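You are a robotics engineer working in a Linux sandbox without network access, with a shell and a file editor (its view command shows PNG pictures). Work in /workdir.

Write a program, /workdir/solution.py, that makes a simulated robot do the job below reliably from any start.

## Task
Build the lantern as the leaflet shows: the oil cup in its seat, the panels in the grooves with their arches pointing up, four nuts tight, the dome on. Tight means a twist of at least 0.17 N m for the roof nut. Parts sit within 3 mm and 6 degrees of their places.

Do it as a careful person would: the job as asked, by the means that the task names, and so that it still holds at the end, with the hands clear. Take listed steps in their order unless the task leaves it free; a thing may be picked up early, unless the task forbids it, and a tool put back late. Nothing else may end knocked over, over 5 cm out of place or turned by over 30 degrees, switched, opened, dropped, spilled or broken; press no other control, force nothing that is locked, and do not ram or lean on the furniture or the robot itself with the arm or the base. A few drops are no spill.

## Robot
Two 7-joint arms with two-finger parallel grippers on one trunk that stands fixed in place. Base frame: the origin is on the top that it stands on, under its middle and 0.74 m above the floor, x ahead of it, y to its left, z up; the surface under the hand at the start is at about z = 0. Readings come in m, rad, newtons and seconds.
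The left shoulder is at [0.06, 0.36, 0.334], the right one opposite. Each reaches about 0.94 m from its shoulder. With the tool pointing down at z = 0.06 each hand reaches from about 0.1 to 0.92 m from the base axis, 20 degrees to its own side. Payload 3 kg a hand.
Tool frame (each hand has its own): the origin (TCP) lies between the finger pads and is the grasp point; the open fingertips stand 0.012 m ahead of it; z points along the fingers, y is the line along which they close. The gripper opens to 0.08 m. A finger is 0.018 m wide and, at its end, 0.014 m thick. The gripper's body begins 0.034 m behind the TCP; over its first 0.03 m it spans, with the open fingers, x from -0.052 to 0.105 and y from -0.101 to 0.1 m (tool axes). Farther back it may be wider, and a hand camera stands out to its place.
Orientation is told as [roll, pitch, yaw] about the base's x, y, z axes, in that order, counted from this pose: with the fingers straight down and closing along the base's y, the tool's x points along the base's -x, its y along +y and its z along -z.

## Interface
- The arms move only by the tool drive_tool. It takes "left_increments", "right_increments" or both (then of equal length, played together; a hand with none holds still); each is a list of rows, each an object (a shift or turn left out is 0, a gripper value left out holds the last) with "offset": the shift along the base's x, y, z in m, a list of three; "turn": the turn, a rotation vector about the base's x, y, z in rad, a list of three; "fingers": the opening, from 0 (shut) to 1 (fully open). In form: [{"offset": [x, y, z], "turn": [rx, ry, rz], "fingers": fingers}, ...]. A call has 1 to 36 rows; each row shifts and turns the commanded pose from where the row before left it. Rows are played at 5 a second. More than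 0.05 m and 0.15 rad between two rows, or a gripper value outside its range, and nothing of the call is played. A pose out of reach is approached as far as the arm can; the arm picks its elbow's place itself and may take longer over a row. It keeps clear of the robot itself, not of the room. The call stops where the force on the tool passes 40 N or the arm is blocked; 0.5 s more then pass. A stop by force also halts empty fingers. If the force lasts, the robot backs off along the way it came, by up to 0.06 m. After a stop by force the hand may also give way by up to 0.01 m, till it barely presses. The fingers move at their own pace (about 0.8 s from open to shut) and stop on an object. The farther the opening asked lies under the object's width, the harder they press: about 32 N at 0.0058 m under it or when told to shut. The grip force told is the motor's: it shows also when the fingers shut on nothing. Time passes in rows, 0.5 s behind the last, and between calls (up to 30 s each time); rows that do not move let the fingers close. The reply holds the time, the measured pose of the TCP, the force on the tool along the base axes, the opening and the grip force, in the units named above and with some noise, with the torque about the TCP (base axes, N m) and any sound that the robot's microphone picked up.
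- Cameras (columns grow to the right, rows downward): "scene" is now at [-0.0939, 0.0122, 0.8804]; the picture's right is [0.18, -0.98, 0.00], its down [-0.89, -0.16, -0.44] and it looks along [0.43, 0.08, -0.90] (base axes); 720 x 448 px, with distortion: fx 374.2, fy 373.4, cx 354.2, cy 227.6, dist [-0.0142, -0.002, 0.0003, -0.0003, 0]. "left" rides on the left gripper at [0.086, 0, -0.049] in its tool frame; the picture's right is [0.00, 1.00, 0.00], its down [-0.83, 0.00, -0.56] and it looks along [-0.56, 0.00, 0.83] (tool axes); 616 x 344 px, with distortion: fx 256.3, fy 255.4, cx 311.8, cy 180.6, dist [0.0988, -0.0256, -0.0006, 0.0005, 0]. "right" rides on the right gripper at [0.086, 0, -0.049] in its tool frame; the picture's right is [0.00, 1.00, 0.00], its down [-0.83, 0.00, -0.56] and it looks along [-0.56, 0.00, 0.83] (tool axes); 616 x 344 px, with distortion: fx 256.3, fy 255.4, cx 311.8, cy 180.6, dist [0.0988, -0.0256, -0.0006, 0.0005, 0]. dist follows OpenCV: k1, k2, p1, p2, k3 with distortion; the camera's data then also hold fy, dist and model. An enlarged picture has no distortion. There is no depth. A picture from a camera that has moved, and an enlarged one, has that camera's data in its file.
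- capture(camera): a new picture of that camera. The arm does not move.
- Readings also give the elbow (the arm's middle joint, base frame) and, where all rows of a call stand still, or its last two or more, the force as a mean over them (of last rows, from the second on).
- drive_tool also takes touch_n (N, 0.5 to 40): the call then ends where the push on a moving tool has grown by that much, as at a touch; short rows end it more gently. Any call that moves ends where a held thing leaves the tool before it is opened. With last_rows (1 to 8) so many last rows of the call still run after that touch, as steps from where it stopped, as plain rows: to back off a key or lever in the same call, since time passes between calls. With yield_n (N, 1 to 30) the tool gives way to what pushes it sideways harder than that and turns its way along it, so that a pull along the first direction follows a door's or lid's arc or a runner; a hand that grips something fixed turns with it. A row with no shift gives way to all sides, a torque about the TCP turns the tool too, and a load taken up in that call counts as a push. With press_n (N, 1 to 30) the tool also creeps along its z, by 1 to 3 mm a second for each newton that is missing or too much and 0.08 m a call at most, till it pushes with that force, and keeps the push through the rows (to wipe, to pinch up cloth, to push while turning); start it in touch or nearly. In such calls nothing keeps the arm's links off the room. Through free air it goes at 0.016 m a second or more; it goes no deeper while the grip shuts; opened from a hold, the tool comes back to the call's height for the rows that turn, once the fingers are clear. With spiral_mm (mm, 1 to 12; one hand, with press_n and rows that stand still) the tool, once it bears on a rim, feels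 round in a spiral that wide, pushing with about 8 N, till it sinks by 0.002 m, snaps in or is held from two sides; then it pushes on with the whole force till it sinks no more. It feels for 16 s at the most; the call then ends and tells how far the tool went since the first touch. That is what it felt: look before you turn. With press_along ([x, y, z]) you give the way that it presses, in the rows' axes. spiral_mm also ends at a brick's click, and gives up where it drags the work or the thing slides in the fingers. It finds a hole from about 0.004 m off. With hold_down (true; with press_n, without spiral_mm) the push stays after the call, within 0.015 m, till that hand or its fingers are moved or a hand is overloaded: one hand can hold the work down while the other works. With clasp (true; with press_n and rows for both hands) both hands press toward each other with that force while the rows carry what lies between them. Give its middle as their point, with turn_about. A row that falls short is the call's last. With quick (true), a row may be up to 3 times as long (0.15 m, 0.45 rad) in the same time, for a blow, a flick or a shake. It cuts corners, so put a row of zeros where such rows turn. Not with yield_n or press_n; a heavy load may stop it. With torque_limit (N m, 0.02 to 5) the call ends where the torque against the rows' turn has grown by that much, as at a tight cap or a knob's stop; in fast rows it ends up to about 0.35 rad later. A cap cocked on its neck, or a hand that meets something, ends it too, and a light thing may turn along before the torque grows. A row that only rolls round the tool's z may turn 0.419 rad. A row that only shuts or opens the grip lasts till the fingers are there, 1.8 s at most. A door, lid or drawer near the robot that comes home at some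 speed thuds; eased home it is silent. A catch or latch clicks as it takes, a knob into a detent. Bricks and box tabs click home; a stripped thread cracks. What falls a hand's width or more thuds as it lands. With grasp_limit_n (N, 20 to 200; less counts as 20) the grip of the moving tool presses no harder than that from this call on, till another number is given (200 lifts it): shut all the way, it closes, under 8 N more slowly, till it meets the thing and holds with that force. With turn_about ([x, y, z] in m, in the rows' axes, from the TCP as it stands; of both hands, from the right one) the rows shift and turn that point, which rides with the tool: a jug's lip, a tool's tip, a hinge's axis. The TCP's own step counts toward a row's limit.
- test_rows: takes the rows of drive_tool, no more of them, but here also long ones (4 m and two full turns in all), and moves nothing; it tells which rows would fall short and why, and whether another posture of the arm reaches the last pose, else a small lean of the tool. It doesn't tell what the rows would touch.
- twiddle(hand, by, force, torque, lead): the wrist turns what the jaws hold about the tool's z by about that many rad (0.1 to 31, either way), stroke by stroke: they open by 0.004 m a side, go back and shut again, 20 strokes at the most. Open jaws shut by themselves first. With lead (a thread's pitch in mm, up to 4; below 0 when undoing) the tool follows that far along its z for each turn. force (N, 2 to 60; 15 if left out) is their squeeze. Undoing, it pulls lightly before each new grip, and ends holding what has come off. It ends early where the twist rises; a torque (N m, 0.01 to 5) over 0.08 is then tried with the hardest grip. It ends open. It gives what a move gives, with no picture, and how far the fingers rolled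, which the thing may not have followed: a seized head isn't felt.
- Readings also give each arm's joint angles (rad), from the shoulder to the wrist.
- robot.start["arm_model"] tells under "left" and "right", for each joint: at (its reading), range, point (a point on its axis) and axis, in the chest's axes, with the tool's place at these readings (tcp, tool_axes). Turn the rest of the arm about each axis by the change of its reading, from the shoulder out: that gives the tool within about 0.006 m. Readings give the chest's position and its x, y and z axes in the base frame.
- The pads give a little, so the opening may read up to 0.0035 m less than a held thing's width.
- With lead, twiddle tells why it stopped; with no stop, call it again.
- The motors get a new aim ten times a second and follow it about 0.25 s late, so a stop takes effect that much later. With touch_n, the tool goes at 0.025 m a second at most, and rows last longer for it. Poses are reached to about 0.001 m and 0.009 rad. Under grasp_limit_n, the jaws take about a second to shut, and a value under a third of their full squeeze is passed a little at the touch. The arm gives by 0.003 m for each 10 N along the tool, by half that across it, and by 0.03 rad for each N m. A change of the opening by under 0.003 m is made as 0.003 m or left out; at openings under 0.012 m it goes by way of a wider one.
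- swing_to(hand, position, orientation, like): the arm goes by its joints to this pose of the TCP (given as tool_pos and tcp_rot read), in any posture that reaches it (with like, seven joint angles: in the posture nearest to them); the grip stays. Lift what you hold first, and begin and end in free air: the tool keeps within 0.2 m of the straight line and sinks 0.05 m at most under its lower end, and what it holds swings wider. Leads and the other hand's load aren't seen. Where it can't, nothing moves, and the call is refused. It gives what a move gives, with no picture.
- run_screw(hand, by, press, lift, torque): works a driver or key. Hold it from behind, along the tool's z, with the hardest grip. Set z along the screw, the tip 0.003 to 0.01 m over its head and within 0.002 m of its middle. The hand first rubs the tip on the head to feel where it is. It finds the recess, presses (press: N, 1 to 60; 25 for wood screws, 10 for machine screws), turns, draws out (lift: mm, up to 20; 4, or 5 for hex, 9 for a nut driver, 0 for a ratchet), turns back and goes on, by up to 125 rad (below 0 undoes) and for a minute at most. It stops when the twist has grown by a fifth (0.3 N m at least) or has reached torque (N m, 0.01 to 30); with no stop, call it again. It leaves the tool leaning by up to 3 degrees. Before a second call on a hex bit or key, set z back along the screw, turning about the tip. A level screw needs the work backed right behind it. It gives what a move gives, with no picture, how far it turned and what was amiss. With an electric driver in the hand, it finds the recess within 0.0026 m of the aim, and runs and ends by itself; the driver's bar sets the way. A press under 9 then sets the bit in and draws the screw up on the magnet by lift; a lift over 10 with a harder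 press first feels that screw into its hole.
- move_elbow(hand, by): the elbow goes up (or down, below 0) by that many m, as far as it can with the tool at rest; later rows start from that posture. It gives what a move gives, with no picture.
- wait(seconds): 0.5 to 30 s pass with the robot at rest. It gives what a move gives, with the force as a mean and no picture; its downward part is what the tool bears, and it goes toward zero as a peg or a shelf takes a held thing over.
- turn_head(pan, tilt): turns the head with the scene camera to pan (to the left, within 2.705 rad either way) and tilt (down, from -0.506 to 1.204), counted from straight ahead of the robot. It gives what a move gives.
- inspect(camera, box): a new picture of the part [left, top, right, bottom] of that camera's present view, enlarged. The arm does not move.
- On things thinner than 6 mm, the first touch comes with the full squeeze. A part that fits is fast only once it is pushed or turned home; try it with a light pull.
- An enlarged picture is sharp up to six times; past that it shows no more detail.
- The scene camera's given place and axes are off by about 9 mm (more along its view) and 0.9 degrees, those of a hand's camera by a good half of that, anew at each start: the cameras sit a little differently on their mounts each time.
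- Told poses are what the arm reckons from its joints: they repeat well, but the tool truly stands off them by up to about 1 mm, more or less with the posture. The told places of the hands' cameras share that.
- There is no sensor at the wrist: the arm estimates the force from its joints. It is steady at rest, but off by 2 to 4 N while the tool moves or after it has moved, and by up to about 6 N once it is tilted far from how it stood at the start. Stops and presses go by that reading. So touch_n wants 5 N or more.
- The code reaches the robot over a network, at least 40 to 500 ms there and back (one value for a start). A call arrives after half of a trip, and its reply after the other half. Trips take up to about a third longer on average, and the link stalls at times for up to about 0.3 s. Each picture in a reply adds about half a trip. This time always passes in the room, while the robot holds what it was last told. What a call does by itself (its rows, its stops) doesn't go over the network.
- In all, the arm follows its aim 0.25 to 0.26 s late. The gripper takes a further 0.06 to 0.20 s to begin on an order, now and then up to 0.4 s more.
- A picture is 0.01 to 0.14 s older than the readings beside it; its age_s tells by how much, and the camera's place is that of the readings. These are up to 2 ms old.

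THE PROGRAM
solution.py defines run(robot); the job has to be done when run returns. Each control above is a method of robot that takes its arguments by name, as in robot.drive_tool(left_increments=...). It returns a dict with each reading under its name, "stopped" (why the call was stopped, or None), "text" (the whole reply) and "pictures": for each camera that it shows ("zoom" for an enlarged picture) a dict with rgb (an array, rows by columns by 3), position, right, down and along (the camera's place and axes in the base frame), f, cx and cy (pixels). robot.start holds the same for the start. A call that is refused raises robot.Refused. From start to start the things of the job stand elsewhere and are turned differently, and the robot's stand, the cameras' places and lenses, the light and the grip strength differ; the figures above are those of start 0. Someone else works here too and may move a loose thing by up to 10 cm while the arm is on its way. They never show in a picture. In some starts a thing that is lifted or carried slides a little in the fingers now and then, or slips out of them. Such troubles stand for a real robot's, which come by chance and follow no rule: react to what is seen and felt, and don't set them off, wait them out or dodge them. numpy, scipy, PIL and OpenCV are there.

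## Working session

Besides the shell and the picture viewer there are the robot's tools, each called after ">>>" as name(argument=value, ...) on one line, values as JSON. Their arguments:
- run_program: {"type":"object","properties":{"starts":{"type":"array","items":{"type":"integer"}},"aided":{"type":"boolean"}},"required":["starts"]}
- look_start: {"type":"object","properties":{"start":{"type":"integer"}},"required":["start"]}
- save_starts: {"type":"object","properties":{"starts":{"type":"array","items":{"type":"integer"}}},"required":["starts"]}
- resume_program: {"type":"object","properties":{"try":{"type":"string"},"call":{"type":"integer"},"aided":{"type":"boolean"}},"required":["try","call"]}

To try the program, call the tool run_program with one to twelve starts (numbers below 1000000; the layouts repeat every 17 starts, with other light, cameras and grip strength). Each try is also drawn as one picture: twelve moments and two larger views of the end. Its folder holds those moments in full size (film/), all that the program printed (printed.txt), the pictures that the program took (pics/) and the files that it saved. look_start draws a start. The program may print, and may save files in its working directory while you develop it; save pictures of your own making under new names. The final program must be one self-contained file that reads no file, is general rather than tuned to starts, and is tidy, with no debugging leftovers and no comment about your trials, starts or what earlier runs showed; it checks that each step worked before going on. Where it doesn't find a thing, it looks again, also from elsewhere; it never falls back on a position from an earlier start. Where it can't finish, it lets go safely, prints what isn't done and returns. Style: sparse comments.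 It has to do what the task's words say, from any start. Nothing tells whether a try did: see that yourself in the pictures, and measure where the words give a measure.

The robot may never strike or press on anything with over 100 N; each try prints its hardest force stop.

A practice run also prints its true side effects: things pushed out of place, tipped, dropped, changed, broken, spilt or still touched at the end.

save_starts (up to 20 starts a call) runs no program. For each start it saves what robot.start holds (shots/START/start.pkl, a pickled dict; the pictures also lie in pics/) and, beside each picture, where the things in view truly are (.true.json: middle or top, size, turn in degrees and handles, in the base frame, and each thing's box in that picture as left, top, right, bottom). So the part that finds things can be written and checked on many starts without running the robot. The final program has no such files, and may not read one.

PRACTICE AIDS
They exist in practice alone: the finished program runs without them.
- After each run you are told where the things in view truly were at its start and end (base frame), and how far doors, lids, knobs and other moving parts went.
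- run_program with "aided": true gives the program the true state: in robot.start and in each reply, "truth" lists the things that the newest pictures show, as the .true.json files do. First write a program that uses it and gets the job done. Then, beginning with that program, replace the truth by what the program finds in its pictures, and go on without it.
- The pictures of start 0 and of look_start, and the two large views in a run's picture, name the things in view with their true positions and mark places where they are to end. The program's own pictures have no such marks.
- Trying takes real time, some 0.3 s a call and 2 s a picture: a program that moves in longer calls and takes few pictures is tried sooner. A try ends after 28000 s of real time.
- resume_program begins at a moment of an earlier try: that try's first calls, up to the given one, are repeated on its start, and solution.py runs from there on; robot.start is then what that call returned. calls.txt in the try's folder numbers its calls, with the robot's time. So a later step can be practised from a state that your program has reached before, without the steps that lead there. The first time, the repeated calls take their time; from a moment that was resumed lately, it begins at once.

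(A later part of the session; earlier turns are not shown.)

```bash
cd /workdir; cat src/g_job.py
```

```text
# ---------------------------------------------------------------- the job

STROKE = 0.835
EASY = 2.5
# How high over its seat a part first meets the lantern.
ENTRY = {'cup': 0.005, 'post': 0.011, 'panel': 0.092, 'roof': 0.012, 'nut': 0.009, 'dome': 0.007}
# How far over its seat it may be let go.
HOME = {'cup': 0.003, 'post': 0.005, 'panel': 0.02, 'roof': 0.005, 'nut': 0.007, 'dome': 0.004}


class Job(Handler):
    def __init__(self, robot):
        super().__init__(robot)
        self.racks = [Thing('post rack'), Thing('panel rack')]
        self.parts = [Thing('cup'), *self.racks[0].load, *self.racks[1].load, Thing('roof'),
                      *[Thing('nut') for _ in range(4)], Thing('dome')]
        self.slack = set()

    def mounted(self, kind):
        return [part for part in self.base.load if part.kind == kind]

    def settled(self, part):
        if part.holder is not self.base or part in self.slack or part.kind == 'post' and part in self.unsure:
            return False
        ways, angles = gap(part.place, np.array(PLACES[part.kind]))
        return np.any(np.all(np.abs(ways) < [0.007, 0.007, 0.003], 1) & (norm(angles, axis=1) < 0.5))

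    def vacancies(self, part):
        """The places on the base that are left for a part, as seats, and how far the hand turns there.

        A post that no hand brings in the right way round may go in otherwise and be turned afterwards.
        """
        spins = SPINS['post'] if part.kind == 'post' and part.holder is not self.base else [SAME]
        options = [(place @ turn, 3 * bool(k)) for k, turn in enumerate(spins)
                   for place in vacant(PLACES[part.kind], self.base, part)]
        return ([place for place, _ in options], [(self.base.pose @ place, cost) for place, cost in options],
                STROKE * (part.kind == 'nut'))

    # ------------------------------------------------------------ making ready

    def rehearse(self, site, rated, ignored=()):
        """Thinks the build through with the base at a site; tells the sum of the costs that rated gives the parts."""
        saved, missing = [(thing, thing.holder, thing.place) for thing in [self.base, *self.parts]], self.cell.missing
        self.cell.missing = [*missing, *ignored]
        self.base.attach(None, site)
        total = 0.
        for part in self.parts:
            if part.holder is not self.base and np.isfinite(total):
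                places, *goal = self.vacancies(part)
                plan = rated(part, *goal)
                total += plan.cost
                part.attach(self.base, places[plan.seat])
        for thing, holder, place in saved:
            thing.attach(holder, place)
        self.cell.missing = missing
        return total

    def effort(self, part, seats, sweep):
        """What a part costs at its best seat; a loose one could be moved first, so its own place doesn't count."""
        pinch = MOUNTING[part.kind][0]
        if part.holder in self.racks:
            return self.choose(part, MOUNTING[part.kind][:-1], seats, sweep)
        grasps = pinch.poses[::24 if part.kind in ROUND else 1]
        costs = np.min([self.placings(arm, part, pinch, grasps, seats, sweep)[0] for arm in self.cell.arms], (0, 1))
        return Plan(costs.min(), costs.argmin())

    def pull(self, way):
        """The cheapest plan to pull the base this way by its ring, and the loose parts that lie in its track."""
        base, loose, best = self.base, self.loose(), Plan()
        track = placed(np.array([shift(*way * part) @ base.pose for part in np.linspace(0, 1, 15)]), filling(base))
        room = distance(track, self.cell.boxes([base, *loose]) + self.cell.columns).min(1)
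        tools = shift(*base.pose[:3, 3]) @ spin(z=heading(way) + np.pi / 2) @ RING.poses
        paths = np.stack([shift(*way * part + [0, 0, up * RING.hover]) @ tools
                          for part, up in ((1, 1), (1, 0), (0.5, 0), (0, 0), (0, 1))], 1)
        for arm in self.cell.arms if room.min() > min(room[0] - 0.002, 0.02) else ():
            costs, postures = arm.rate(paths, RING.opening, [base, *loose])
            costs += 1.2 * tilt_of(tools)
            if costs.min() < best.cost:
                best = Plan(costs.min(), 0, arm, RING, inv(base.pose) @ tools[costs.argmin()], postures[costs.argmin()])
        return best, [part for part in loose if distance(track, part.boxes()).min() < 0.02
                      or best.arm and distance(placed(paths[:, 1:4], hand_balls(0.04)), part.boxes()).min() < 0.02]

    def site_base(self):
        """Pulls the base toward the middle of the table if there is no room to work where it stands."""
        base, options = self.base, []
        if np.isfinite(self.rehearse(base.pose, self.effort, self.loose())):
            return
        inward = heading(MIDDLE - base.pose[:2, 3])
        for length, angle in product((0.07, 0.13, 0.2, 0.28), (-60, -30, 0, 30, 60)):
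            way = length * spin(z=inward + angle * DEG)[:3, 0]
            plan, blockers = self.pull(way)
            if plan.arm and (length < 0.2 or len(options) < 3):
                cost = self.rehearse(shift(*way) @ base.pose, self.effort, self.loose())
                print('site', way, cost, plan.cost, len(blockers))
                if np.isfinite(cost):
                    options.append((cost + plan.cost + 3 * len(blockers) + 10 * length, way, plan, blockers))
        for _, way, plan, blockers in sorted(options, key=lambda option: option[0]):
            self.reserved = [(shift(*way * part) @ base.pose, LANTERN) for part in np.linspace(0, 1, 6)]
            if all(self.make_room(part) for part in blockers):
                self.drag(plan, way)
                break
        self.reserved = []

    def drag(self, plan, way):
        arm, base = plan.arm, self.base
        self.approach(base, plan)
        self.reach(base, plan)
        arm.grip(RING.width)
        arm.go(shift(*way) @ arm.pose, step=0.008)
        arm.pinch = RING
        self.release(arm, base, None, shift(*way) @ base.pose)
        self.locate(arm, arm.look(cloud([base]), 0.02), base, 0.014)

    def prepare(self, part):
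        """Stands a nut up, and moves a part that the lantern would hem in; False if no hand gets at it yet."""
        def rated(other, *goal):
            return self.choose(part, MOUNTING[part.kind], *goal) if other is part else Plan(0)

        return upright(part) and self.rehearse(self.base.pose, rated) < EASY or self.make_room(part) and upright(part)

    def make_ready(self):
        self.persist(self.site_base)
        waiting = [part for part in self.loose() if part.kind != 'cup']
        for _ in range(3):
            waiting = [part for part in waiting if not self.persist(self.prepare, part)]

    # ------------------------------------------------------------ mounting

    def guides(self, part, place):
        """The mounted parts that a part goes into or onto."""
        if part.kind in ('nut', 'dome'):
            return self.mounted('roof')
        posts = sorted(self.mounted('post'), key=lambda post: norm((post.place - place)[:2, 3]))
        return posts[:{'panel': 2, 'roof': 4}.get(part.kind, 0)]

    def seat(self, part, place):
        """Where a part belongs, going by its guides."""
        pose, guides = self.base.pose @ place, self.guides(part, place)
        if part.kind == 'panel':
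            a, b = (min(apply(post.pose, GROOVE_TOPS), key=lambda top: norm(top - pose[:3, 3])) for post in guides)
            return shift(*(a + b)[:2] / 2, pose[2, 3]) @ spin(z=heading((b - a) * np.sign((b - a) @ pose[:3, 0])))
        if part.kind == 'roof':
            pose[:2, 3] = np.mean([(post.pose @ shift(z=0.115))[:2, 3] for post in guides], 0)
        elif guides:
            roof = guides[0]
            pose = roof.pose @ inv(min(PLACES['roof'], key=lambda ideal: norm(ideal - roof.place))) @ place
        return pose

    def sight(self, arm, part, place):
        """Measures the held part and its seat, first in a wide picture, then in a close one."""
        view = arm.look(cloud(self.base.family() + [part]))
        self.measure_held(arm, view, part)
        self.locate(arm, view, self.base, 0.006)
        seat, points = self.seat(part, place), cloud([part])
        points = points[points[:, 2] < points[:, 2].min() + 0.05]
        view = arm.look(np.vstack([points, seat[:3, 3] + [0, 0, ENTRY[part.kind]]]), 0.025)
        self.measure_held(arm, view, part, [0])
        if not self.mounted('roof'):
            view.fit(self.base, seat, [0.002, 0.002, 0, 0, 0, 0.005], self.cell.known())
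        if part.kind != 'roof':
            for guide in self.guides(part, place):
                self.refine(view, guide)

    def twist(self, arm, nut, angle, **options):
        arm.drive([{'turn': [0, 0, angle / 12]}] * 12, turn_about=gap(arm.pose, nut.pose)[0].tolist(), **options)

    def feel(self, arm):
        arm.drive([{}] * 3, press_n=8, press_along=[0, 0, -1], spiral_mm=4)

    def insert(self, arm, part, place):
        """Lowers the held part into its seat, or starts a nut on its stud; on a rim it feels for the way in."""
        short = arm.pinch.short
        entry = ENTRY[part.kind] - short

        def aim(height):
            return shift(z=short + height) @ self.seat(part, place) @ inv(part.place)

        def left():
            return gap(aim(0), arm.pose)[0][2]

        view = arm.look(cloud(self.base.family() + [part]))
        self.measure_held(arm, view, part)
        self.locate(arm, view, self.base, 0.012)
        for _ in range(3):
            arm.go(aim(entry + 0.012), step=0.03)
            self.sight(arm, part, place)
            for height in (0.008, 0.005, 0.002):
                arm.go(aim(entry + height))
            if part.kind == 'nut':
                arm.go(aim(0.004), step=0.002, touch=6)
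                self.twist(arm, part, -2 * STROKE, press_n=5, press_along=[0, 0, -1])
            elif part.kind == 'panel':
                if arm.go(aim(entry - 0.008), step=0.002, touch=6):
                    self.feel(arm)
                if 0.006 < left() < entry - 0.004:
                    arm.go(aim(0.006), step=0.005, touch=8)
            if part.kind != 'nut' and left() < ENTRY['roof'] + 0.004:
                arm.go(aim(0 if short else -0.004), step=0.002, touch=6)
            print(part.kind, 'left', (gap(aim(0), arm.pose)[0] / MM).round(1), arm.reading('contact_force'))
            if part.kind != 'panel' and left() > HOME[part.kind] - 0.0005:
                self.feel(arm)
                print(part.kind, 'felt', (gap(aim(0), arm.pose)[0] / MM).round(1), arm.reading('contact_force'))
            self.check_hold(arm, part)
            if left() < HOME[part.kind]:
                return
            if part.kind == 'nut':
                self.twist(arm, part, 2 * STROKE)
            if not self.withdraw(arm, entry + 0.012 - left()):
                return
        raise Trouble(f'the {part.kind} does not go into its place')

    def withdraw(self, arm, height):
        """Lifts a hand; False if what it holds is fast."""
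        arm.rise(0.002)
        return not arm.rise(max(height - 0.002, 0.002), step=0.003, touch=12)

    def screw(self, arm, nut, place):
        """Runs a nut that has just been started down in quick strokes, then twists it till the wrist feels it tight."""
        end = shift(*nut.pose[:2, 3], place[2, 3] + 0.0195) @ spin(z=heading(-arm.pose[:3, 0])) @ FINGERS_DOWN
        forth = [{'fingers': 0}] + [{'turn': [0, 0, -STROKE / 2]}] * 4
        back = [{'fingers': 0.39}] + [{'turn': [0, 0, STROKE / 2]}] * 4
        started = nut.holder is arm
        arm.grip(0.031)
        nut.attach(self.base, place)
        self.slack.add(nut)
        arm.go(end)
        for _ in range(6 * started):
            if arm.drive((back + forth) * 3) or arm.opening < 0.02:
                break
        if self.tighten(arm, end):
            self.slack.remove(nut)

    def tighten(self, arm, end):
        for _ in range(32):
            arm.grip(0.031)
            arm.go(end @ spin(z=-2 * STROKE))
            stopped = self.cell.call('twiddle', hand=arm.name, by=2 * STROKE, lead=1, torque=0.26, force=40)['stopped']
            print('twiddle', stopped)
            if stopped and ('twist' in stopped or 'nothing' in stopped):
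                return 'twist' in stopped
        return False

    def return_to(self, nut):
        """Brings an open hand down round a nut that is on its stud, and tells which hand that is."""
        pinch, seats, plans = MOUNTING['nut'][0], [(nut.pose @ yaw, 0) for yaw in turns(24)], []
        for arm in self.cell.arms:
            costs, postures = self.placings(arm, nut, pinch, pinch.poses[:1], seats, STROKE)
            plans.append(Plan(costs.min(), 0, arm, pinch, pinch.poses[costs.argmin()], postures[0, costs.argmin()]))
        plan = min(plans, key=lambda plan: plan.cost)
        if np.isinf(plan.cost):
            raise Trouble('no hand reaches the nut on its stud')
        self.approach(nut, plan)
        self.reach(nut, plan)
        plan.arm.pinch = pinch
        plan.arm.go(plan.arm.pose @ spin(z=STROKE))
        return plan.arm

    def verify(self, arm, part):
        """Looks whether a part that was let go sits in its place, or has stuck on its way down."""
        view = arm.look(cloud(self.base.family()), 0.015)
        self.locate(arm, view, self.base, 0.005)
        seat = part.pose
        tried = [(self.refine(view, part), part.pose)]
        for height in np.arange(0.007, max(arm.pinch.short, 0.02) if part.kind == 'panel' else 0.01, 0.008):
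            part.move(shift(z=height) @ seat)
            tried.append((view.fit(part, seat, [0.0003, 0.0003, 0.004, 0, 0, 0], self.cell.known()) - 0.1, part.pose))
        support, pose = max(tried, key=lambda entry: entry[0])
        part.move(pose)
        if support < (0.55 if part.kind == 'panel' else 0.3):
            self.lose(part, f'the {part.kind} is not seen in its place')

    def mount(self, part):
        """One step toward having a part in its place."""
        places, seats, sweep = self.vacancies(part)
        if part.kind == 'nut' and part.holder is self.base:
            arm, place = self.return_to(part), min(places, key=lambda place: norm((place - part.place)[:3, 3]))
        else:
            if not self.hand_of(part):
                plan = self.choose(part, MOUNTING[part.kind], seats, sweep)
                if not plan.arm:
                    return self.free(part)
                self.approach(part, plan)
                if self.settled(part):
                    return
                self.take(part, plan)
            arm = part.holder
            place = places[self.carry(arm, part, seats, sweep)]
            self.insert(arm, part, place @ spin(z=sweep))
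        if part.kind == 'nut':
            self.screw(arm, part, place)
        self.release(arm, part, self.base, inv(self.base.pose) @ self.seat(part, place))
        self.verify(arm, part)

    def free(self, part):
        """Moves a part that no hand can mount from where it is, or else what is in its way."""
        if not (self.make_room(part) or self.clear_round(part) or not part.holder and self.rake(part)):
            raise Trouble(f'no hand can bring the {part.kind} to its place')

    # ------------------------------------------------------------ putting things right

    def berths(self, part):
        """Holders and places that a part may have come to sit in."""
        berths = [(rack, slot) for rack in self.racks if RACKED[rack.kind][0] == part.kind
                  for slot in vacant(RACKED[rack.kind][1], rack, part)]
        if all(other.holder is self.base for other in self.parts[:self.parts.index(part)]):
            places = {(*place[:2, 3].round(3),): place for place in self.vacancies(part)[0]}
            berths += [(self.base, place) for place in places.values()]
        return berths

    def review(self, views):
        """Corrects the places of the things that these views show, in case they were knocked."""
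        for thing, view in product(self.cell.standing(), views):
            if thing.holder is None and view.shows(view.project(cloud(thing.family()))).mean() > 0.7:
                before, turn = thing.pose, 0.15 * (not upright(thing) or thing.kind not in ROUND)
                still = view.fit(thing, before, [0.001, 0.001, 0, 0, 0, 0], self.cell.known())
                axes = shift(*cloud([thing]).mean(0))
                if view.fit(thing, axes, [0.014, 0.014, 0, 0, 0, turn], self.cell.known()) < max(still + 0.1, 0.4):
                    thing.move(before)

    def seek(self, part):
        """Finds a part that has fallen or has been moved."""
        cell, berths, best = self.cell, self.berths(part), (0.45, None, None)
        for spot in cell.clues(part):
            views = cell.look_round(spot)
            if not views:
                continue
            self.review(views)
            search = Search(views, part, cell.known())
            seats = [holder.pose @ place for holder, place in berths]
            seats += [shift(z=0.006) @ seat for seat in seats if part.kind == 'nut']
            poses = [(seat, 0.001, 0.1) for seat in seats if norm(seat[:2, 3] - spot[:2]) < 0.1]
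            for pose, play, bonus in poses + [(pose, 0.002, 0) for pose in search.candidates(spot, cell.boxes())]:
                merit = search.merit(pose, play) + bonus
                apart = [cloud([part]).mean(0) - cloud([other]).mean(0) for other in cell.known() if other.kind == part.kind]
                if merit > best[0] and all(norm(way) > 0.012 for way in apart):
                    best = merit, part.pose, views
            if best[0] > 0.65:
                break
        _, pose, views = best
        if views is None:
            raise Trouble(f'the {part.kind} is nowhere to be seen')
        part.move(pose)
        cell.missing.remove(part)
        if part.kind in MARKS:
            turn_right_way(views, part, cell.known())
        for holder, place in berths:
            seat = holder.pose @ place
            pose = max((part.pose @ turn for turn in SPINS[part.kind]), key=lambda pose: pose[:3, 0] @ seat[:3, 0])
            way, turn = gap(seat, pose)
            proud = np.clip(way[2], 0, 0.007) * (part.kind == 'nut')
            if norm(way - [0, 0, proud]) < 0.003 and norm(turn) < (0.2 if holder in self.racks else 0.14):
                cell.things.remove(part)
                self.slack |= {part} if part.kind == 'nut' else set()
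                return part.attach(holder, shift(z=proud) @ place)
        if resting(part) is not None:
            part.move(resting(part))

    def lift_clear(self, arm):
        """Raises a hand with its part, or without it if that is gone or fast."""
        low = arm.pose[2, 3] < 0.2
        for thing in list(arm.load):
            arm.grip(0)
            if arm.opening < 0.001 or low and not self.withdraw(arm, 0.02):
                self.mislay(thing)
        if not arm.load and arm.reading('grasp_force') > 5:
            arm.grip(arm.opening + 0.008)
        if low:
            arm.rise(min(0.1, 0.22 - arm.pose[2, 3]), step=0.02)
        if not arm.load:
            arm.grip(0.08)

    def recover(self, keep=None):
        """Lifts the hands clear, puts down what they should not keep, and finds what is missing."""
        cell = self.cell
        for arm in cell.arms:
            self.lift_clear(arm)
            arm.patience -= 1
            for thing in list(arm.load):
                if thing is not keep or arm.patience < 0 or not self.holds(arm):
                    self.put_away(arm, thing)
        if not set(cell.missing) <= set(self.parts):
            cell.find()
        for thing in list(cell.missing):
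            if thing not in self.parts:
                raise Trouble(f'the {thing.kind} is nowhere to be seen')
            self.seek(thing)

    def persist(self, action, *arguments, keep=None):
        """Tries an action till it meets no trouble, putting things right in between."""
        for attempt in range(12):
            try:
                if attempt or self.cell.missing:
                    self.recover(keep)
                return action(*arguments)
            except Trouble as trouble:
                print('trouble:', trouble)
        raise Trouble('too many troubles in one step')

    def advance(self, part):
        if not self.settled(part):
            self.mount(part)

    def build(self):
        for part in self.parts:
            for _ in range(10):
                self.persist(self.advance, part, keep=part)
            if not self.settled(part):
                raise Trouble(f'the {part.kind} could not be mounted')

    def leave(self):
        """Puts down what the hands hold and takes them away."""
        self.cell.missing = []
        for arm in self.cell.arms:
            try:
                self.lift_clear(arm)
                for thing in list(arm.load):
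                    self.put_away(arm, thing)
                arm.park()
            except Trouble as trouble:
                print(f'the {arm.name} hand stays where it is:', trouble)


def run(robot):
    job = Job(robot)
    try:
        job.cell.survey([job.base, *job.racks, *[part for part in job.parts if not part.holder]])
        job.make_ready()
        job.build()
    except Trouble as trouble:
        print('not finished:', trouble)
    job.leave()
    for part in job.parts:
        if not job.settled(part):
            loose = part.kind == 'nut' and part.holder is job.base
            print(f'not done: a {part.kind} is not', 'tight' if loose else 'in its place')
```

```bash
cd /workdir; ls runs | tail -12; cat lg.sh v.sh sum.sh resume.sh show.py; cat dev/debug.py; ./lg.sh runs/037_start53 1330 1420 | cut -c1-260
```

```text
034_start15
034_start6
034_start8
035_start6
036_start15
037_start52
037_start53
037_start54
037_start55
037_start57
037_start59
038_start53
#!/bin/sh
# lg.sh run from to : log lines
awk -v a=$2 -v b=$3 '{n=substr($1,2)+0} n>=a&&n<=b' $1/log.txt | sed 's/np.float64//g; s/array//g; s/ cpu [0-9.]*//; s/  */ /g; s/^\[\([0-9]*\) [0-9]*s\]/\1/' | cut -c1-${4:-150}
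#!/bin/sh
# v.sh run from to : compact replies
python3 - "$@" <<'P'
import sys,re
r,a,b=sys.argv[1],int(sys.argv[2]),int(sys.argv[3]); L=open(r+'/verbose.txt').read().split('\n')
for h,t in zip(L[::2],L[1::2]):
    n=int(h[1:h.index(']')])
    if a<=n<=b:
        arm='left' if 'left' in h else 'right'; o='right' if arm=='left' else 'left'
        parts=[p for p in t.strip().split(' | ') if not p.startswith((o+'_','chest','head','t:')) and 'elbow:' not in p and not p.startswith('truth')]
        print(h[:230]); print('    ',' | '.join(parts).replace(arm+'_','')[:900])
P
#!/bin/sh
# sum.sh runs... : what was unusual
for r in "$@"; do echo "== $r"; python3 - $r <<'Q'
import sys,re
out=[];tw=0;last=None
for l in open(sys.argv[1]+'/log.txt'):
    m=re.match(r'\[(\d+) \d+s\] (.*)',l)
    if not m: continue
    n,t=m[1],m[2].replace('## ','')
    if t.startswith('twiddle'):
        tw+=1
        if 'None' not in t: out.append('T%d'%tw+('' if 'twist' in t else t)); tw=0
    elif ' left [' in t:
        k=t.split()[0]; z=float(t.split('[')[1].split(']')[0].split()[2])
        if (k=='nut' and not 5<z<7) or (k!='nut' and abs(z)>1.5): out.append('%s:%s %.1f'%(n,k,z))
    elif ' felt [' in t: out.append('felt %s'%t.split('[')[1].split(']')[0].split()[2])
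    elif t.startswith('site cost '): out.append(t[:14])
    elif t.startswith(('FAULT','seek','drag','lay_down','rake','fetch','return_to','clear_round','trouble','HEARD','REFUSED','END')) or (t.startswith('STOP') and 'twist' not in t and 'left the tool' not in t and 'it sank' not in t) or ('##' in l and 'not ' in t):
        t=t.replace('; the commanded pose is now the measured one','').replace('trouble: ','!')[:(16 if t.startswith('REF') else 90)]
        if t!=last: out.append(n+':'+t.strip())
        last=t
    elif t.startswith('approach'): last=None
print(' | '.join(out))
Q
done
#!/bin/sh
# resume.sh runs/X call [body.py] : solution that goes on from a saved state
cd /workdir
python3 - "$@" > /tmp/res.py <<'P'
import sys
L=[l for l in open(sys.argv[1]+'/states.txt') if l.split()[0]==sys.argv[2]]
print('\n_STATE='+L[0].split(' ',1)[1])
print('def _body(job):\n    job.build()')
if len(sys.argv)>3: print(open(sys.argv[3]).read())
print('''def _run(robot):
    job=_load(robot,_STATE,%s)
    try: _body(job)
    except Trouble as t: print('not finished:',t)'''%sys.argv[2])
P
./mk.sh /tmp/res.py
import sys,pickle,cv2,numpy as np
run=sys.argv[1]; ids=[int(a) for a in sys.argv[3:]]; cols=int(sys.argv[2]); f=open(run+'/views.pkl','rb'); ims={}; k=3/cols if cols<3 else 1
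C=[(255,0,0),(0,255,0),(0,255,255),(255,0,255)]; n={}
while 1:
    try: e=pickle.load(f)
    except Exception: break
    if e.get('id') in ids:
        im=cv2.imdecode(e['pic']['rgb'],1); im=cv2.resize((255*(im/255)**.85).astype(np.uint8),None,fx=k,fy=k,interpolation=cv2.INTER_CUBIC); cv2.putText(im,str(e['id']),(3,14),0,.5,(255,255,0)); ims[e['id']]=im; n[e['id']]=0
    if e.get('fit') in ims:
        for u in e['dots']: cv2.circle(ims[e['fit']],tuple(((u+.5)*k*16-8).astype(int)),11,C[n[e['fit']]%4],-1,cv2.LINE_AA,4)
        n[e['fit']]+=1
L=[ims[i] for i in ids if i in ims]; L+=[L[0]*0]*(-len(L)%cols)
cv2.imwrite('v/a.png',np.vstack([np.hstack(L[i:i+cols]) for i in range(0,len(L),cols)])[...,::-1])


# ---- development hooks
import pickle as _pk, time as _time, traceback as _tb, builtins as _bi
np.set_printoptions(precision=2,suppress=True,linewidth=170)
_L={'n':0,'calls':0,'views':[],'cell':None,'quiet':0}
_KIND={'lantern base':'base','oil cup':'cup','lantern roof':'roof','lantern dome':'dome','roof nut':'nut','grooved post':'post','pierced panel':'panel','post rack':'post rack','panel rack':'panel rack'}
_MID={'base':9,'cup':13,'roof':9,'dome':39,'nut':16.7,'post':57.5,'panel':45.5,'post rack':8.5,'panel rack':11}
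_f=open('log.txt','w'); _v=open('verbose.txt','w')
def _log(*a):
    c=_L['cell']; _bi.print('[%d %.0fs]'%(_L['calls'],c.readings['t'] if c else 0),*a,file=_f,flush=True)
def print(*a):
    _log('##',*a)
    if any(w in str(a[0]) for w in ('not fin','not done','not t','not s')): _bi.print('[%d]'%_L['calls'],*a)
_call=Cell.call
def call(self,name,**k):
    _L['cell']=self
    try: r=_call(self,name,**k)
    except Trouble:
        _log('REFUSED',name,{a:np.round(b,3).tolist() if a in('position','orientation','like') else b for a,b in k.items()},[a.joints for a in self.arms]); raise
    _L['calls']+=1
    if name!='inspect':
        kk={a:(('%d rows sum %s %s %s'%(len(b),np.sum([x.get('offset',[0,0,0]) for x in b],0)*1000,np.sum([x.get('turn',[0,0,0]) for x in b],0)/DEG,[x['fingers'] for x in b if 'fingers' in x])) if 'increments' in a else (np.round(b,3).tolist() if isinstance(b,list) else b)) for a,b in k.items()}
        _bi.print('[%d]'%_L['calls'],name,kk,'\n   ',r['text'].replace('\n',' | '),file=_v,flush=True)
    if r.get('stopped') and 'as much as was asked' not in r['stopped']: _log('STOP',name,r['stopped'])
    if r.get('heard'): _log('HEARD',name,r['heard'])
    if name=='inspect': _L['pic']=r['pictures']['zoom']; _L['truth']=r.get('truth',[])
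    return r
Cell.call=call
def _state(c):
    return [(t.kind,t.pose,getattr(t.holder,'kind',getattr(t.holder,'name',None))) for t in c.known()]
_look=Arm.look
def look(self,*a,**k):
    v=_look(self,*a,**k); v.id=_L['calls']; v.truth=_L['truth']; v.fits=[]
    p=dict(_L['pic']); p['rgb']=cv2.imencode('.png',p['rgb'])[1]
    _pk.dump(dict(id=v.id,pic=p,mount=self.mount,wood=self.wood,tool=self.pose,opening=self.opening,truth=v.truth,state=_state(self.cell),arm=self.name),_L['out']); _L['out'].flush()
    return v
Arm.look=look
def _err(t,truth):
    c=apply(t.pose,np.array([0,0,_MID[t.kind]*MM])); L=[u for u in truth if _KIND.get(u['name'])==t.kind]
    if not L: return ''
    u=min(L,key=lambda u:norm(c-u['centre'])); per={'base':90,'roof':90,'post':360,'panel':180,'post rack':180,'panel rack':180}.get(t.kind)
    y=(heading(t.pose[:3,0])/DEG-u['yaw']+per/2)%per-per/2 if per else 0
    return 'err %s %.1f tilt %.1f/%s'%(((c-u['centre'])/MM).round(1),y,np.arccos(np.clip(t.pose[2,2],-1,1))/DEG,u['tilt'])
_fit=View.fit
def fit(self,thing,axes,spread,others=(),whole=True):
    b=thing.pose; s=_fit(self,thing,axes,spread,others,whole)
    if not _L['quiet']:
        w,r=gap(b,thing.pose); held=thing.holder in _L['cell'].arms
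        _log('  fit v%d'%self.id,thing.kind+'*'*held,'%.2f'%s,'mv',(w/MM).round(1),(r/DEG).round(1),_err(thing,self.truth))
        _pk.dump(dict(fit=self.id,kind=thing.kind,dots=self.project(self.contour(thing.family() if whole else [thing],[o for o in others if o not in (thing.family() if whole else [thing])])[0])),_L['out'])
    return s
View.fit=fit
_ident=View.identify
def identify(self,*a):
    _L['quiet']=1; r=_ident(self,*a); _L['quiet']=0
    s=' '.join('%s %.2f'%(f[1].kind,f[3]) for f in sorted(self.found,key=lambda f:-f[0])[:4])
    if r: b=r[0].pose; r[0].move(r[1]); s+=' at %s '%r[1][:3,3]+_err(r[0],self.truth); r[0].move(b)
    _log('  identify v%d'%self.id,s); return r
View.identify=identify
def _wrap(cls,name,show=None):
    f=getattr(cls,name)
    def g(self,*a,**k):
        if not show: _log(name,*[getattr(x,'kind',getattr(x,'name','')) for x in a])
        t=_time.process_time(); r=f(self,*a,**k)
        if show: _log(name,show(self,a,r),'cpu %.1f'%(_time.process_time()-t))
        return r
    setattr(cls,name,g)
for n in('approach','take','insert','set_down','release','recover','make_room','clear_round','stand_up','lay_down','screw','prepare','drag','seek','rake','fetch','return_to'): _wrap(Job,n)
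_wrap(Job,'choose',lambda s,a,r:(a[0].kind,round(float(r.cost),2))+((r.arm.name,r.posture.round(2),'pinch %d tilt %.0f'%(a[1].index(r.pinch),tilt_of(a[0].pose@r.grasp)/DEG)) if r.arm else ()))
def _pose(t,P): 
    b=t.pose; t.move(P); s='%s tilt %.0f '%((apply(P,np.array([0,0,_MID[t.kind]*MM]))/MM).round(0),np.arccos(np.clip(P[2,2],-1,1))/DEG)+_err(t,_L.get('truth',[])); t.move(b); return s
_wrap(Search,'merit',lambda s,a,r:'%.2f (%.2f %.2f) '%(r,*s.parts)+_pose(s.thing,s.thing.pose))
_wrap(Search,'candidates',lambda s,a,r:(a[0].round(3),[v.id for v in s.views]))
_wrap(Cell,'map_room',lambda s,a,r:(round(s.far,3),round(s.left,3),round(s.right,3),[(t.pose[:2,3].round(3),round(heading(t.pose[:3,0])/DEG)) for t in s.leaflet]))
_wrap(Arm,'calibrate',lambda s,a,r:np.r_[s.mount[:3,3],gap(SAME,s.mount)[1]]*1000)
_PINCHES=[None,ANYHOW,RING]+[p for d in(MOUNTING,MOVING) for L in d.values() for p in L]
def _everything(job): return job.cell.arms+[job.base]+job.racks+job.parts
def _save(job):
    c=job.cell; E=_everything(job); ix=lambda t:None if t is None else E.index(t)
    d=dict(things=[(ix(t.holder),t.place.tolist()) for t in E[2:]],listed=[ix(t) for t in c.things],missing=[ix(t) for t in c.missing],
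           unsure=[ix(t) for t in job.unsure],holds=[(_PINCHES.index(a.pinch),a.width,a.patience) for a in c.arms],arms=[(a.mount.tolist(),np.array(a.wood).tolist(),a.eye.tolist()) for a in c.arms],fix=[(p.tolist(),[float(x) for x in b]) for p,b in c.fixtures],
           edges=[float(x) for x in(c.far,c.left,c.right)],leaflet=[t.pose.tolist() for t in c.leaflet],model=c.readings['arm_model'],
           lens=[{k:(np.array(v).tolist() if k!='rgb' else v.shape) for k,v in a.lens.items() if k in('rgb','f','cx','cy','position','right','down','along')} for a in c.arms])
    _bi.print(_L['calls'],repr(d),file=open('states.txt','a'))
def _load(robot,d,calls):
    st=dict(robot.start); st['arm_model']=d['model']; st['pictures']={n:dict(l,rgb=np.zeros(l['rgb'])) for n,l in zip(('left','right'),d['lens'])}
    class P:
        start=st
        def __getattr__(s,n): return getattr(robot,n)
    job=Job(P()); c=job.cell; E=_everything(job); _L['calls']=calls; _L['cell']=c
    for t,(h,p) in zip(E[2:],d['things']): t.attach(None if h is None else E[h],np.array(p))
    c.things=[E[k] for k in d['listed']]; c.missing=[E[k] for k in d['missing']]
    for a,(m,w,e) in zip(c.arms,d['arms']): a.mount,a.wood,a.eye=np.array(m),np.array(w),np.array(e)
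    job.unsure={E[k] for k in d.get('unsure',[])}
    for a,(p,w,n) in zip(c.arms,d.get('holds',[])): a.pinch,a.width,a.patience=_PINCHES[p],w,n
    c.fixtures=[(np.array(p),tuple(b)) for p,b in d['fix']]; c.far,c.left,c.right=d['edges']; c.leaflet=[Thing('leaflet',np.array(p)) for p in d['leaflet']]
    return job
def _saving(name):
    f=getattr(Job,name)
    def g(self,*a,**k):
        _save(self); return f(self,*a,**k)
    setattr(Job,name,g)
for n in('mount','prepare','site_base','recover'): _saving(n)
_run=run
def run(robot):
    _L['out']=open('views.pkl','wb')
    try: _run(robot)
    except Exception: _bi.print(_tb.format_exc())
    _log('END cpu',_time.process_time()); _L['out'].close()
1333 fit v1333 base 0.68 mv [-0.1 -1.3 -0. ] [ 0. 0. -0.7] err [ 0.5 -2.3 0. ] 0.5 tilt 0.0/0
1333 fit v1333 nut 0.57 mv [0.1 0.7 0. ] [0. 0. 0.] err [ 0.5 -1. -0.3] 0.0 tilt 0.0/0
1333 fit v1333 nut 0.54 mv [ 0.1 0.1 -6.1] [0. 0. 0.] err [ 0.5 -1.6 0.6] 0.0 tilt 0.0/0
1333 choose ('dome', 0.45, 'left', ([ 0.96, 0.86, 0.46, 1.36, -0.41, 1.01, -1.12]), 'pinch 0 tilt 0')
1333 approach dome 
1338 fit v1338 dome 0.70 mv [ 0.9 -8.4 0. ] [0. 0. 0.] err [ 1.3 -0.3 0. ] 0.0 tilt 0.0/0
1340 fit v1340 dome 0.58 mv [-0.1 -0.4 0. ] [0. 0. 0.] err [ 1.2 -0.7 0. ] 0.0 tilt 0.0/0
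1340 take dome 
1348 STOP swing_to stopped (left hand): the held thing left the tool; the commanded pose is now the measured one
1348 HEARD swing_to thud
1348 ## trouble: stopped (left hand): the held thing left the tool; the commanded pose is now the measured one
1348 recover dome
1352 seek dome
1369 candidates (([ 0.35, -0.11, 0.01]), [1365, 1367, 1369])
1369 merit 0.83 (0.49 0.49) [343. -63. 37.] tilt 1 err [-0.4 -0.8 -2.2] 0.0 tilt 0.6/0
1369 merit 0.85 (0.50 0.49) [343. -63. 37.] tilt 1 err [-0.4 -0.7 -2.2] 0.0 tilt 0.7/0
1369 merit 0.62 (0.34 0.36) [345. -60. 42.] tilt 3 err [2. 1.8 3.3] 0.0 tilt 3.2/0
1369 merit 0.71 (0.39 0.44) [343. -65. 37.] tilt 5 err [-0. -2.6 -1.5] 0.0 tilt 5.1/0
1369 merit 0.84 (0.50 0.48) [343. -63. 37.] tilt 1 err [-0.4 -0.7 -2.2] 0.0 tilt 0.7/0
1369 merit 0.84 (0.50 0.49) [343. -63. 37.] tilt 1 err [-0.4 -0.7 -2.3] 0.0 tilt 0.6/0
1369 merit 0.85 (0.51 0.49) [343. -63. 37.] tilt 1 err [-0.3 -0.7 -2.3] 0.0 tilt 0.8/0
1369 merit 0.66 (0.35 0.40) [345. -62. 41.] tilt 3 err [1.9 0.4 1.8] 0.0 tilt 3.0/0
1369 merit 0.84 (0.50 0.49) [343. -63. 37.] tilt 1 err [-0.4 -0.7 -2.2] 0.0 tilt 0.7/0
1369 merit 0.85 (0.50 0.49) [343. -63. 37.] tilt 1 err [-0.4 -0.7 -2.3] 0.0 tilt 0.5/0
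1369 merit 0.63 (0.34 0.38) [347. -61. 41.] tilt 6 err [3.6 1.4 2.2] 0.0 tilt 5.5/0
1369 merit 0.59 (0.38 0.42) [343. -65. 38.] tilt 7 err [-0.1 -3.1 -0.9] 0.0 tilt 7.2/0
1369 choose ('dome', 1.3, 'left', ([ 1.17, 0.26, -0.15, 2.27, -0.18, 0.75, -0.75]), 'pinch 0 tilt 12')
1369 approach dome 
1371 fit v1371 dome 0.72 mv [1.7 0.9 0. ] [0. 0. 0.] err [ 0.9 -0. 0. ] 0.0 tilt 0.0/0
1373 fit v1373 dome 0.00 mv [0. 0. 0.] [0. 0. 0.] err [ 0.9 -0. 0. ] 0.0 tilt 0.0/0
1373 ## trouble: the dome is not where it was
1373 recover dome
1376 seek dome
1393 fit v1389 base 0.60 mv [0.7 0.7 0. ] [0. 0. 0.] err [ 1.2 -1.6 0. ] 0.5 tilt 0.0/0
1393 fit v1389 base 0.65 mv [ 0.1 0.1 -0. ] [0. 0. 0.6] err [ 1.3 -1.5 0. ] 1.1 tilt 0.0/0
1393 fit v1391 base 0.60 mv [-0.8 2.1 0. ] [0. 0. 0.] err [-0.3 -0.2 0. ] 0.5 tilt 0.0/0
1393 fit v1391 base 0.62 mv [-0.1 -0. 0. ] [0. 0. 0.3] err [-0.4 -0.2 0. ] 0.8 tilt 0.0/0
1393 fit v1393 base 0.59 mv [-2.5 -0. 0. ] [0. 0. 0.] err [-2. -2.3 0. ] 0.5 tilt 0.0/0
1393 fit v1393 base 0.61 mv [-0.3 -0.1 0. ] [ 0. 0. -0.] err [-2.4 -2.5 0. ] 0.5 tilt 0.0/0
1393 fit v1393 panel rack 0.46 mv [-1.7 0.4 0. ] [0. 0. 0.] 
1393 fit v1393 panel rack 0.80 mv [-2. -8.4 -0. ] [ 0. 0. -0.5] 
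1393 candidates (([ 0.34, -0.07, 0.01]), [1389, 1391, 1393])
1393 merit 0.13 (0.21 -0.15) [373. 16. 155.] tilt 1 err [ 29.9 78.1 115.8] 0.0 tilt 0.6/0
1393 merit 0.98 (0.57 0.60) [343. -63. 36.] tilt 1 err [-0.1 -0.9 -3.4] 0.0 tilt 0.8/0
1393 merit 0.97 (0.57 0.60) [343. -63. 36.] tilt 1 err [-0.2 -0.9 -3.4] 0.0 tilt 0.7/0
1393 merit 0.88 (0.49 0.57) [342. -63. 37.] tilt 1 err [-0.9 -1.2 -1.8] 0.0 tilt 0.8/0
1393 merit 0.92 (0.52 0.59) [343. -63. 36.] tilt 0 err [-0.4 -0.9 -3. ] 0.0 tilt 0.1/0
1393 merit 0.97 (0.57 0.60) [343. -63. 36.] tilt 1 err [-0.1 -0.9 -3.4] 0.0 tilt 0.8/0
1393 merit 0.97 (0.57 0.60) [343. -63. 36.] tilt 1 err [-0.2 -0.9 -3.3] 0.0 tilt 0.7/0
1393 merit 0.76 (0.42 0.47) [343. -63. 42.] tilt 4 err [-0.4 -0.8 2.6] 0.0 tilt 3.9/0
1393 merit 0.89 (0.50 0.58) [342. -63. 36.] tilt 1 err [-0.6 -1.1 -2.5] 0.0 tilt 0.8/0
1393 merit 0.97 (0.57 0.60) [343. -63. 36.] tilt 1 err [-0.1 -0.9 -3.4] 0.0 tilt 0.8/0
1393 merit 0.90 (0.51 0.58) [343. -63. 36.] tilt 1 err [-0.5 -1.1 -2.6] 0.0 tilt 0.9/0
1393 merit 0.82 (0.46 0.53) [341. -63. 38.] tilt 1 err [-1.8 -1.5 -0.6] 0.0 tilt 0.8/0
1393 merit 0.90 (0.51 0.59) [343. -63. 36.] tilt 0 err [-0.4 -1.1 -2.8] 0.0 tilt 0.4/0
1393 choose ('dome', 1.26, 'left', ([ 1.2 , 0.27, -0.18, 2.26, -0.16, 0.76, -0.71]), 'pinch 0 tilt 12')
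1393 approach dome 
1395 fit v1395 dome 0.73 mv [1.5 1. 0. ] [0. 0. 0.] err [0.8 0.1 0. ] 0.0 tilt 0.0/0
1397 fit v1397 dome 0.00 mv [0. 0. 0.] [0. 0. 0.] err [0.8 0.1 0. ] 0.0 tilt 0.0/0
1397 ## trouble: the dome is not where it was
1397 recover dome
1400 seek dome
1417 fit v1413 base 0.62 mv [0.7 0.7 0. ] [0. 0. 0.] err [ 1.2 -1.6 0. ] 0.5 tilt 0.0/0
1417 fit v1413 base 0.65 mv [ 0.1 0.1 -0. ] [0. 0. 0.5] err [ 1.3 -1.5 0. ] 1.0 tilt 0.0/0
1417 fit v1415 base 0.61 mv [-0.8 2.3 0. ] [0. 0. 0.] err [-0.3 0. 0. ] 0.5 tilt 0.0/0
1417 fit v1415 base 0.62 mv [-0. -0. 0.] [0. 0. 0.2] err [-0.3 0. 0. ] 0.8 tilt 0.0/0
1417 fit v1417 base 0.60 mv [-2.4 0.1 0. ] [0. 0. 0.] err [-1.9 -2.2 0. ] 0.5 tilt 0.0/0
1417 fit v1417 base 0.61 mv [-0.4 -0.1 -0. ] [ 0. 0. -0.] err [-2.2 -2.3 0. ] 0.5 tilt 0.0/0
1417 fit v1417 panel rack 0.82 mv [0.1 0.2 0. ] [ 0. 0. -0.] 
1417 fit v1417 panel rack 0.82 mv [0. 0.1 0. ] [0. 0. 0.1] 
1417 candidates (([ 0.34, -0.07, 0.01]), [1413, 1415, 1417])
1417 merit 0.13 (0.20 -0.15) [373. 16. 155.] tilt 1 err [ 30. 78. 115.6] 0.0 tilt 0.9/0
1417 merit 0.98 (0.58 0.60) [343. -63. 35.] tilt 1 err [ 0.1 -0.7 -3.6] 0.0 tilt 0.7/0
1417 merit 0.96 (0.56 0.60) [343. -63. 36.] tilt 1 err [-0. -0.8 -3.4] 0.0 tilt 0.6/0
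1417 merit 0.89 (0.50 0.57) [342. -63. 37.] tilt 1 err [-0.6 -1. -2.1] 0.0 tilt 1.2/0
1417 merit 0.86 (0.47 0.57) [343. -63. 36.] tilt 1 err [ 0.1 -1.2 -2.5] 0.0 tilt 1.4/0
1417 merit 0.99 (0.59 0.60) [343. -63. 35.] tilt 1 err [ 0.1 -0.7 -3.6] 0.0 tilt 0.7/0
1417 merit 0.99 (0.59 0.60) [343. -63. 35.] tilt 1 err [ 0.1 -0.7 -3.6] 0.0 tilt 0.7/0
1417 merit 0.92 (0.53 0.59) [343. -63. 36.] tilt 0 err [-0.3 -0.9 -2.9] 0.0 tilt 0.1/0
1417 merit 0.68 (0.43 0.49) [341. -66. 39.] tilt 8 err [-1.8 -4. -0.3] 0.0 tilt 7.7/0
1417 merit 0.98 (0.58 0.60) [343. -63. 35.] tilt 1 err [ 0.1 -0.7 -3.6] 0.0 tilt 0.7/0
1417 merit 0.96 (0.56 0.60) [343. -63. 36.] tilt 1 err [-0.1 -0.7 -3.4] 0.0 tilt 0.7/0
1417 merit 0.66 (0.42 0.48) [341. -66. 39.] tilt 8 err [-1.6 -4. 0.1] 0.0 tilt 8.5/0
1417 merit 0.64 (0.42 0.44) [343. -65. 42.] tilt 10 err [-0.4 -2.8 2.8] 0.0 tilt 9.8/0
1417 choose ('dome', 1.29, 'left', ([ 1.12, 0.26, -0.1 , 2.26, -0.19, 0.76, -0.71]), 'pinch 0 tilt 12')
1417 approach dome 
1419 fit v1419 dome 0.75 mv [1.3 0.8 0. ] [0. 0. 0.] err [0.9 0.1 0. ] 0.0 tilt 0.0/0
```

```bash
cd /workdir; python3 show.py runs/037_start53 2 1371 1373 1395 1397
```

```text
(no output)
```

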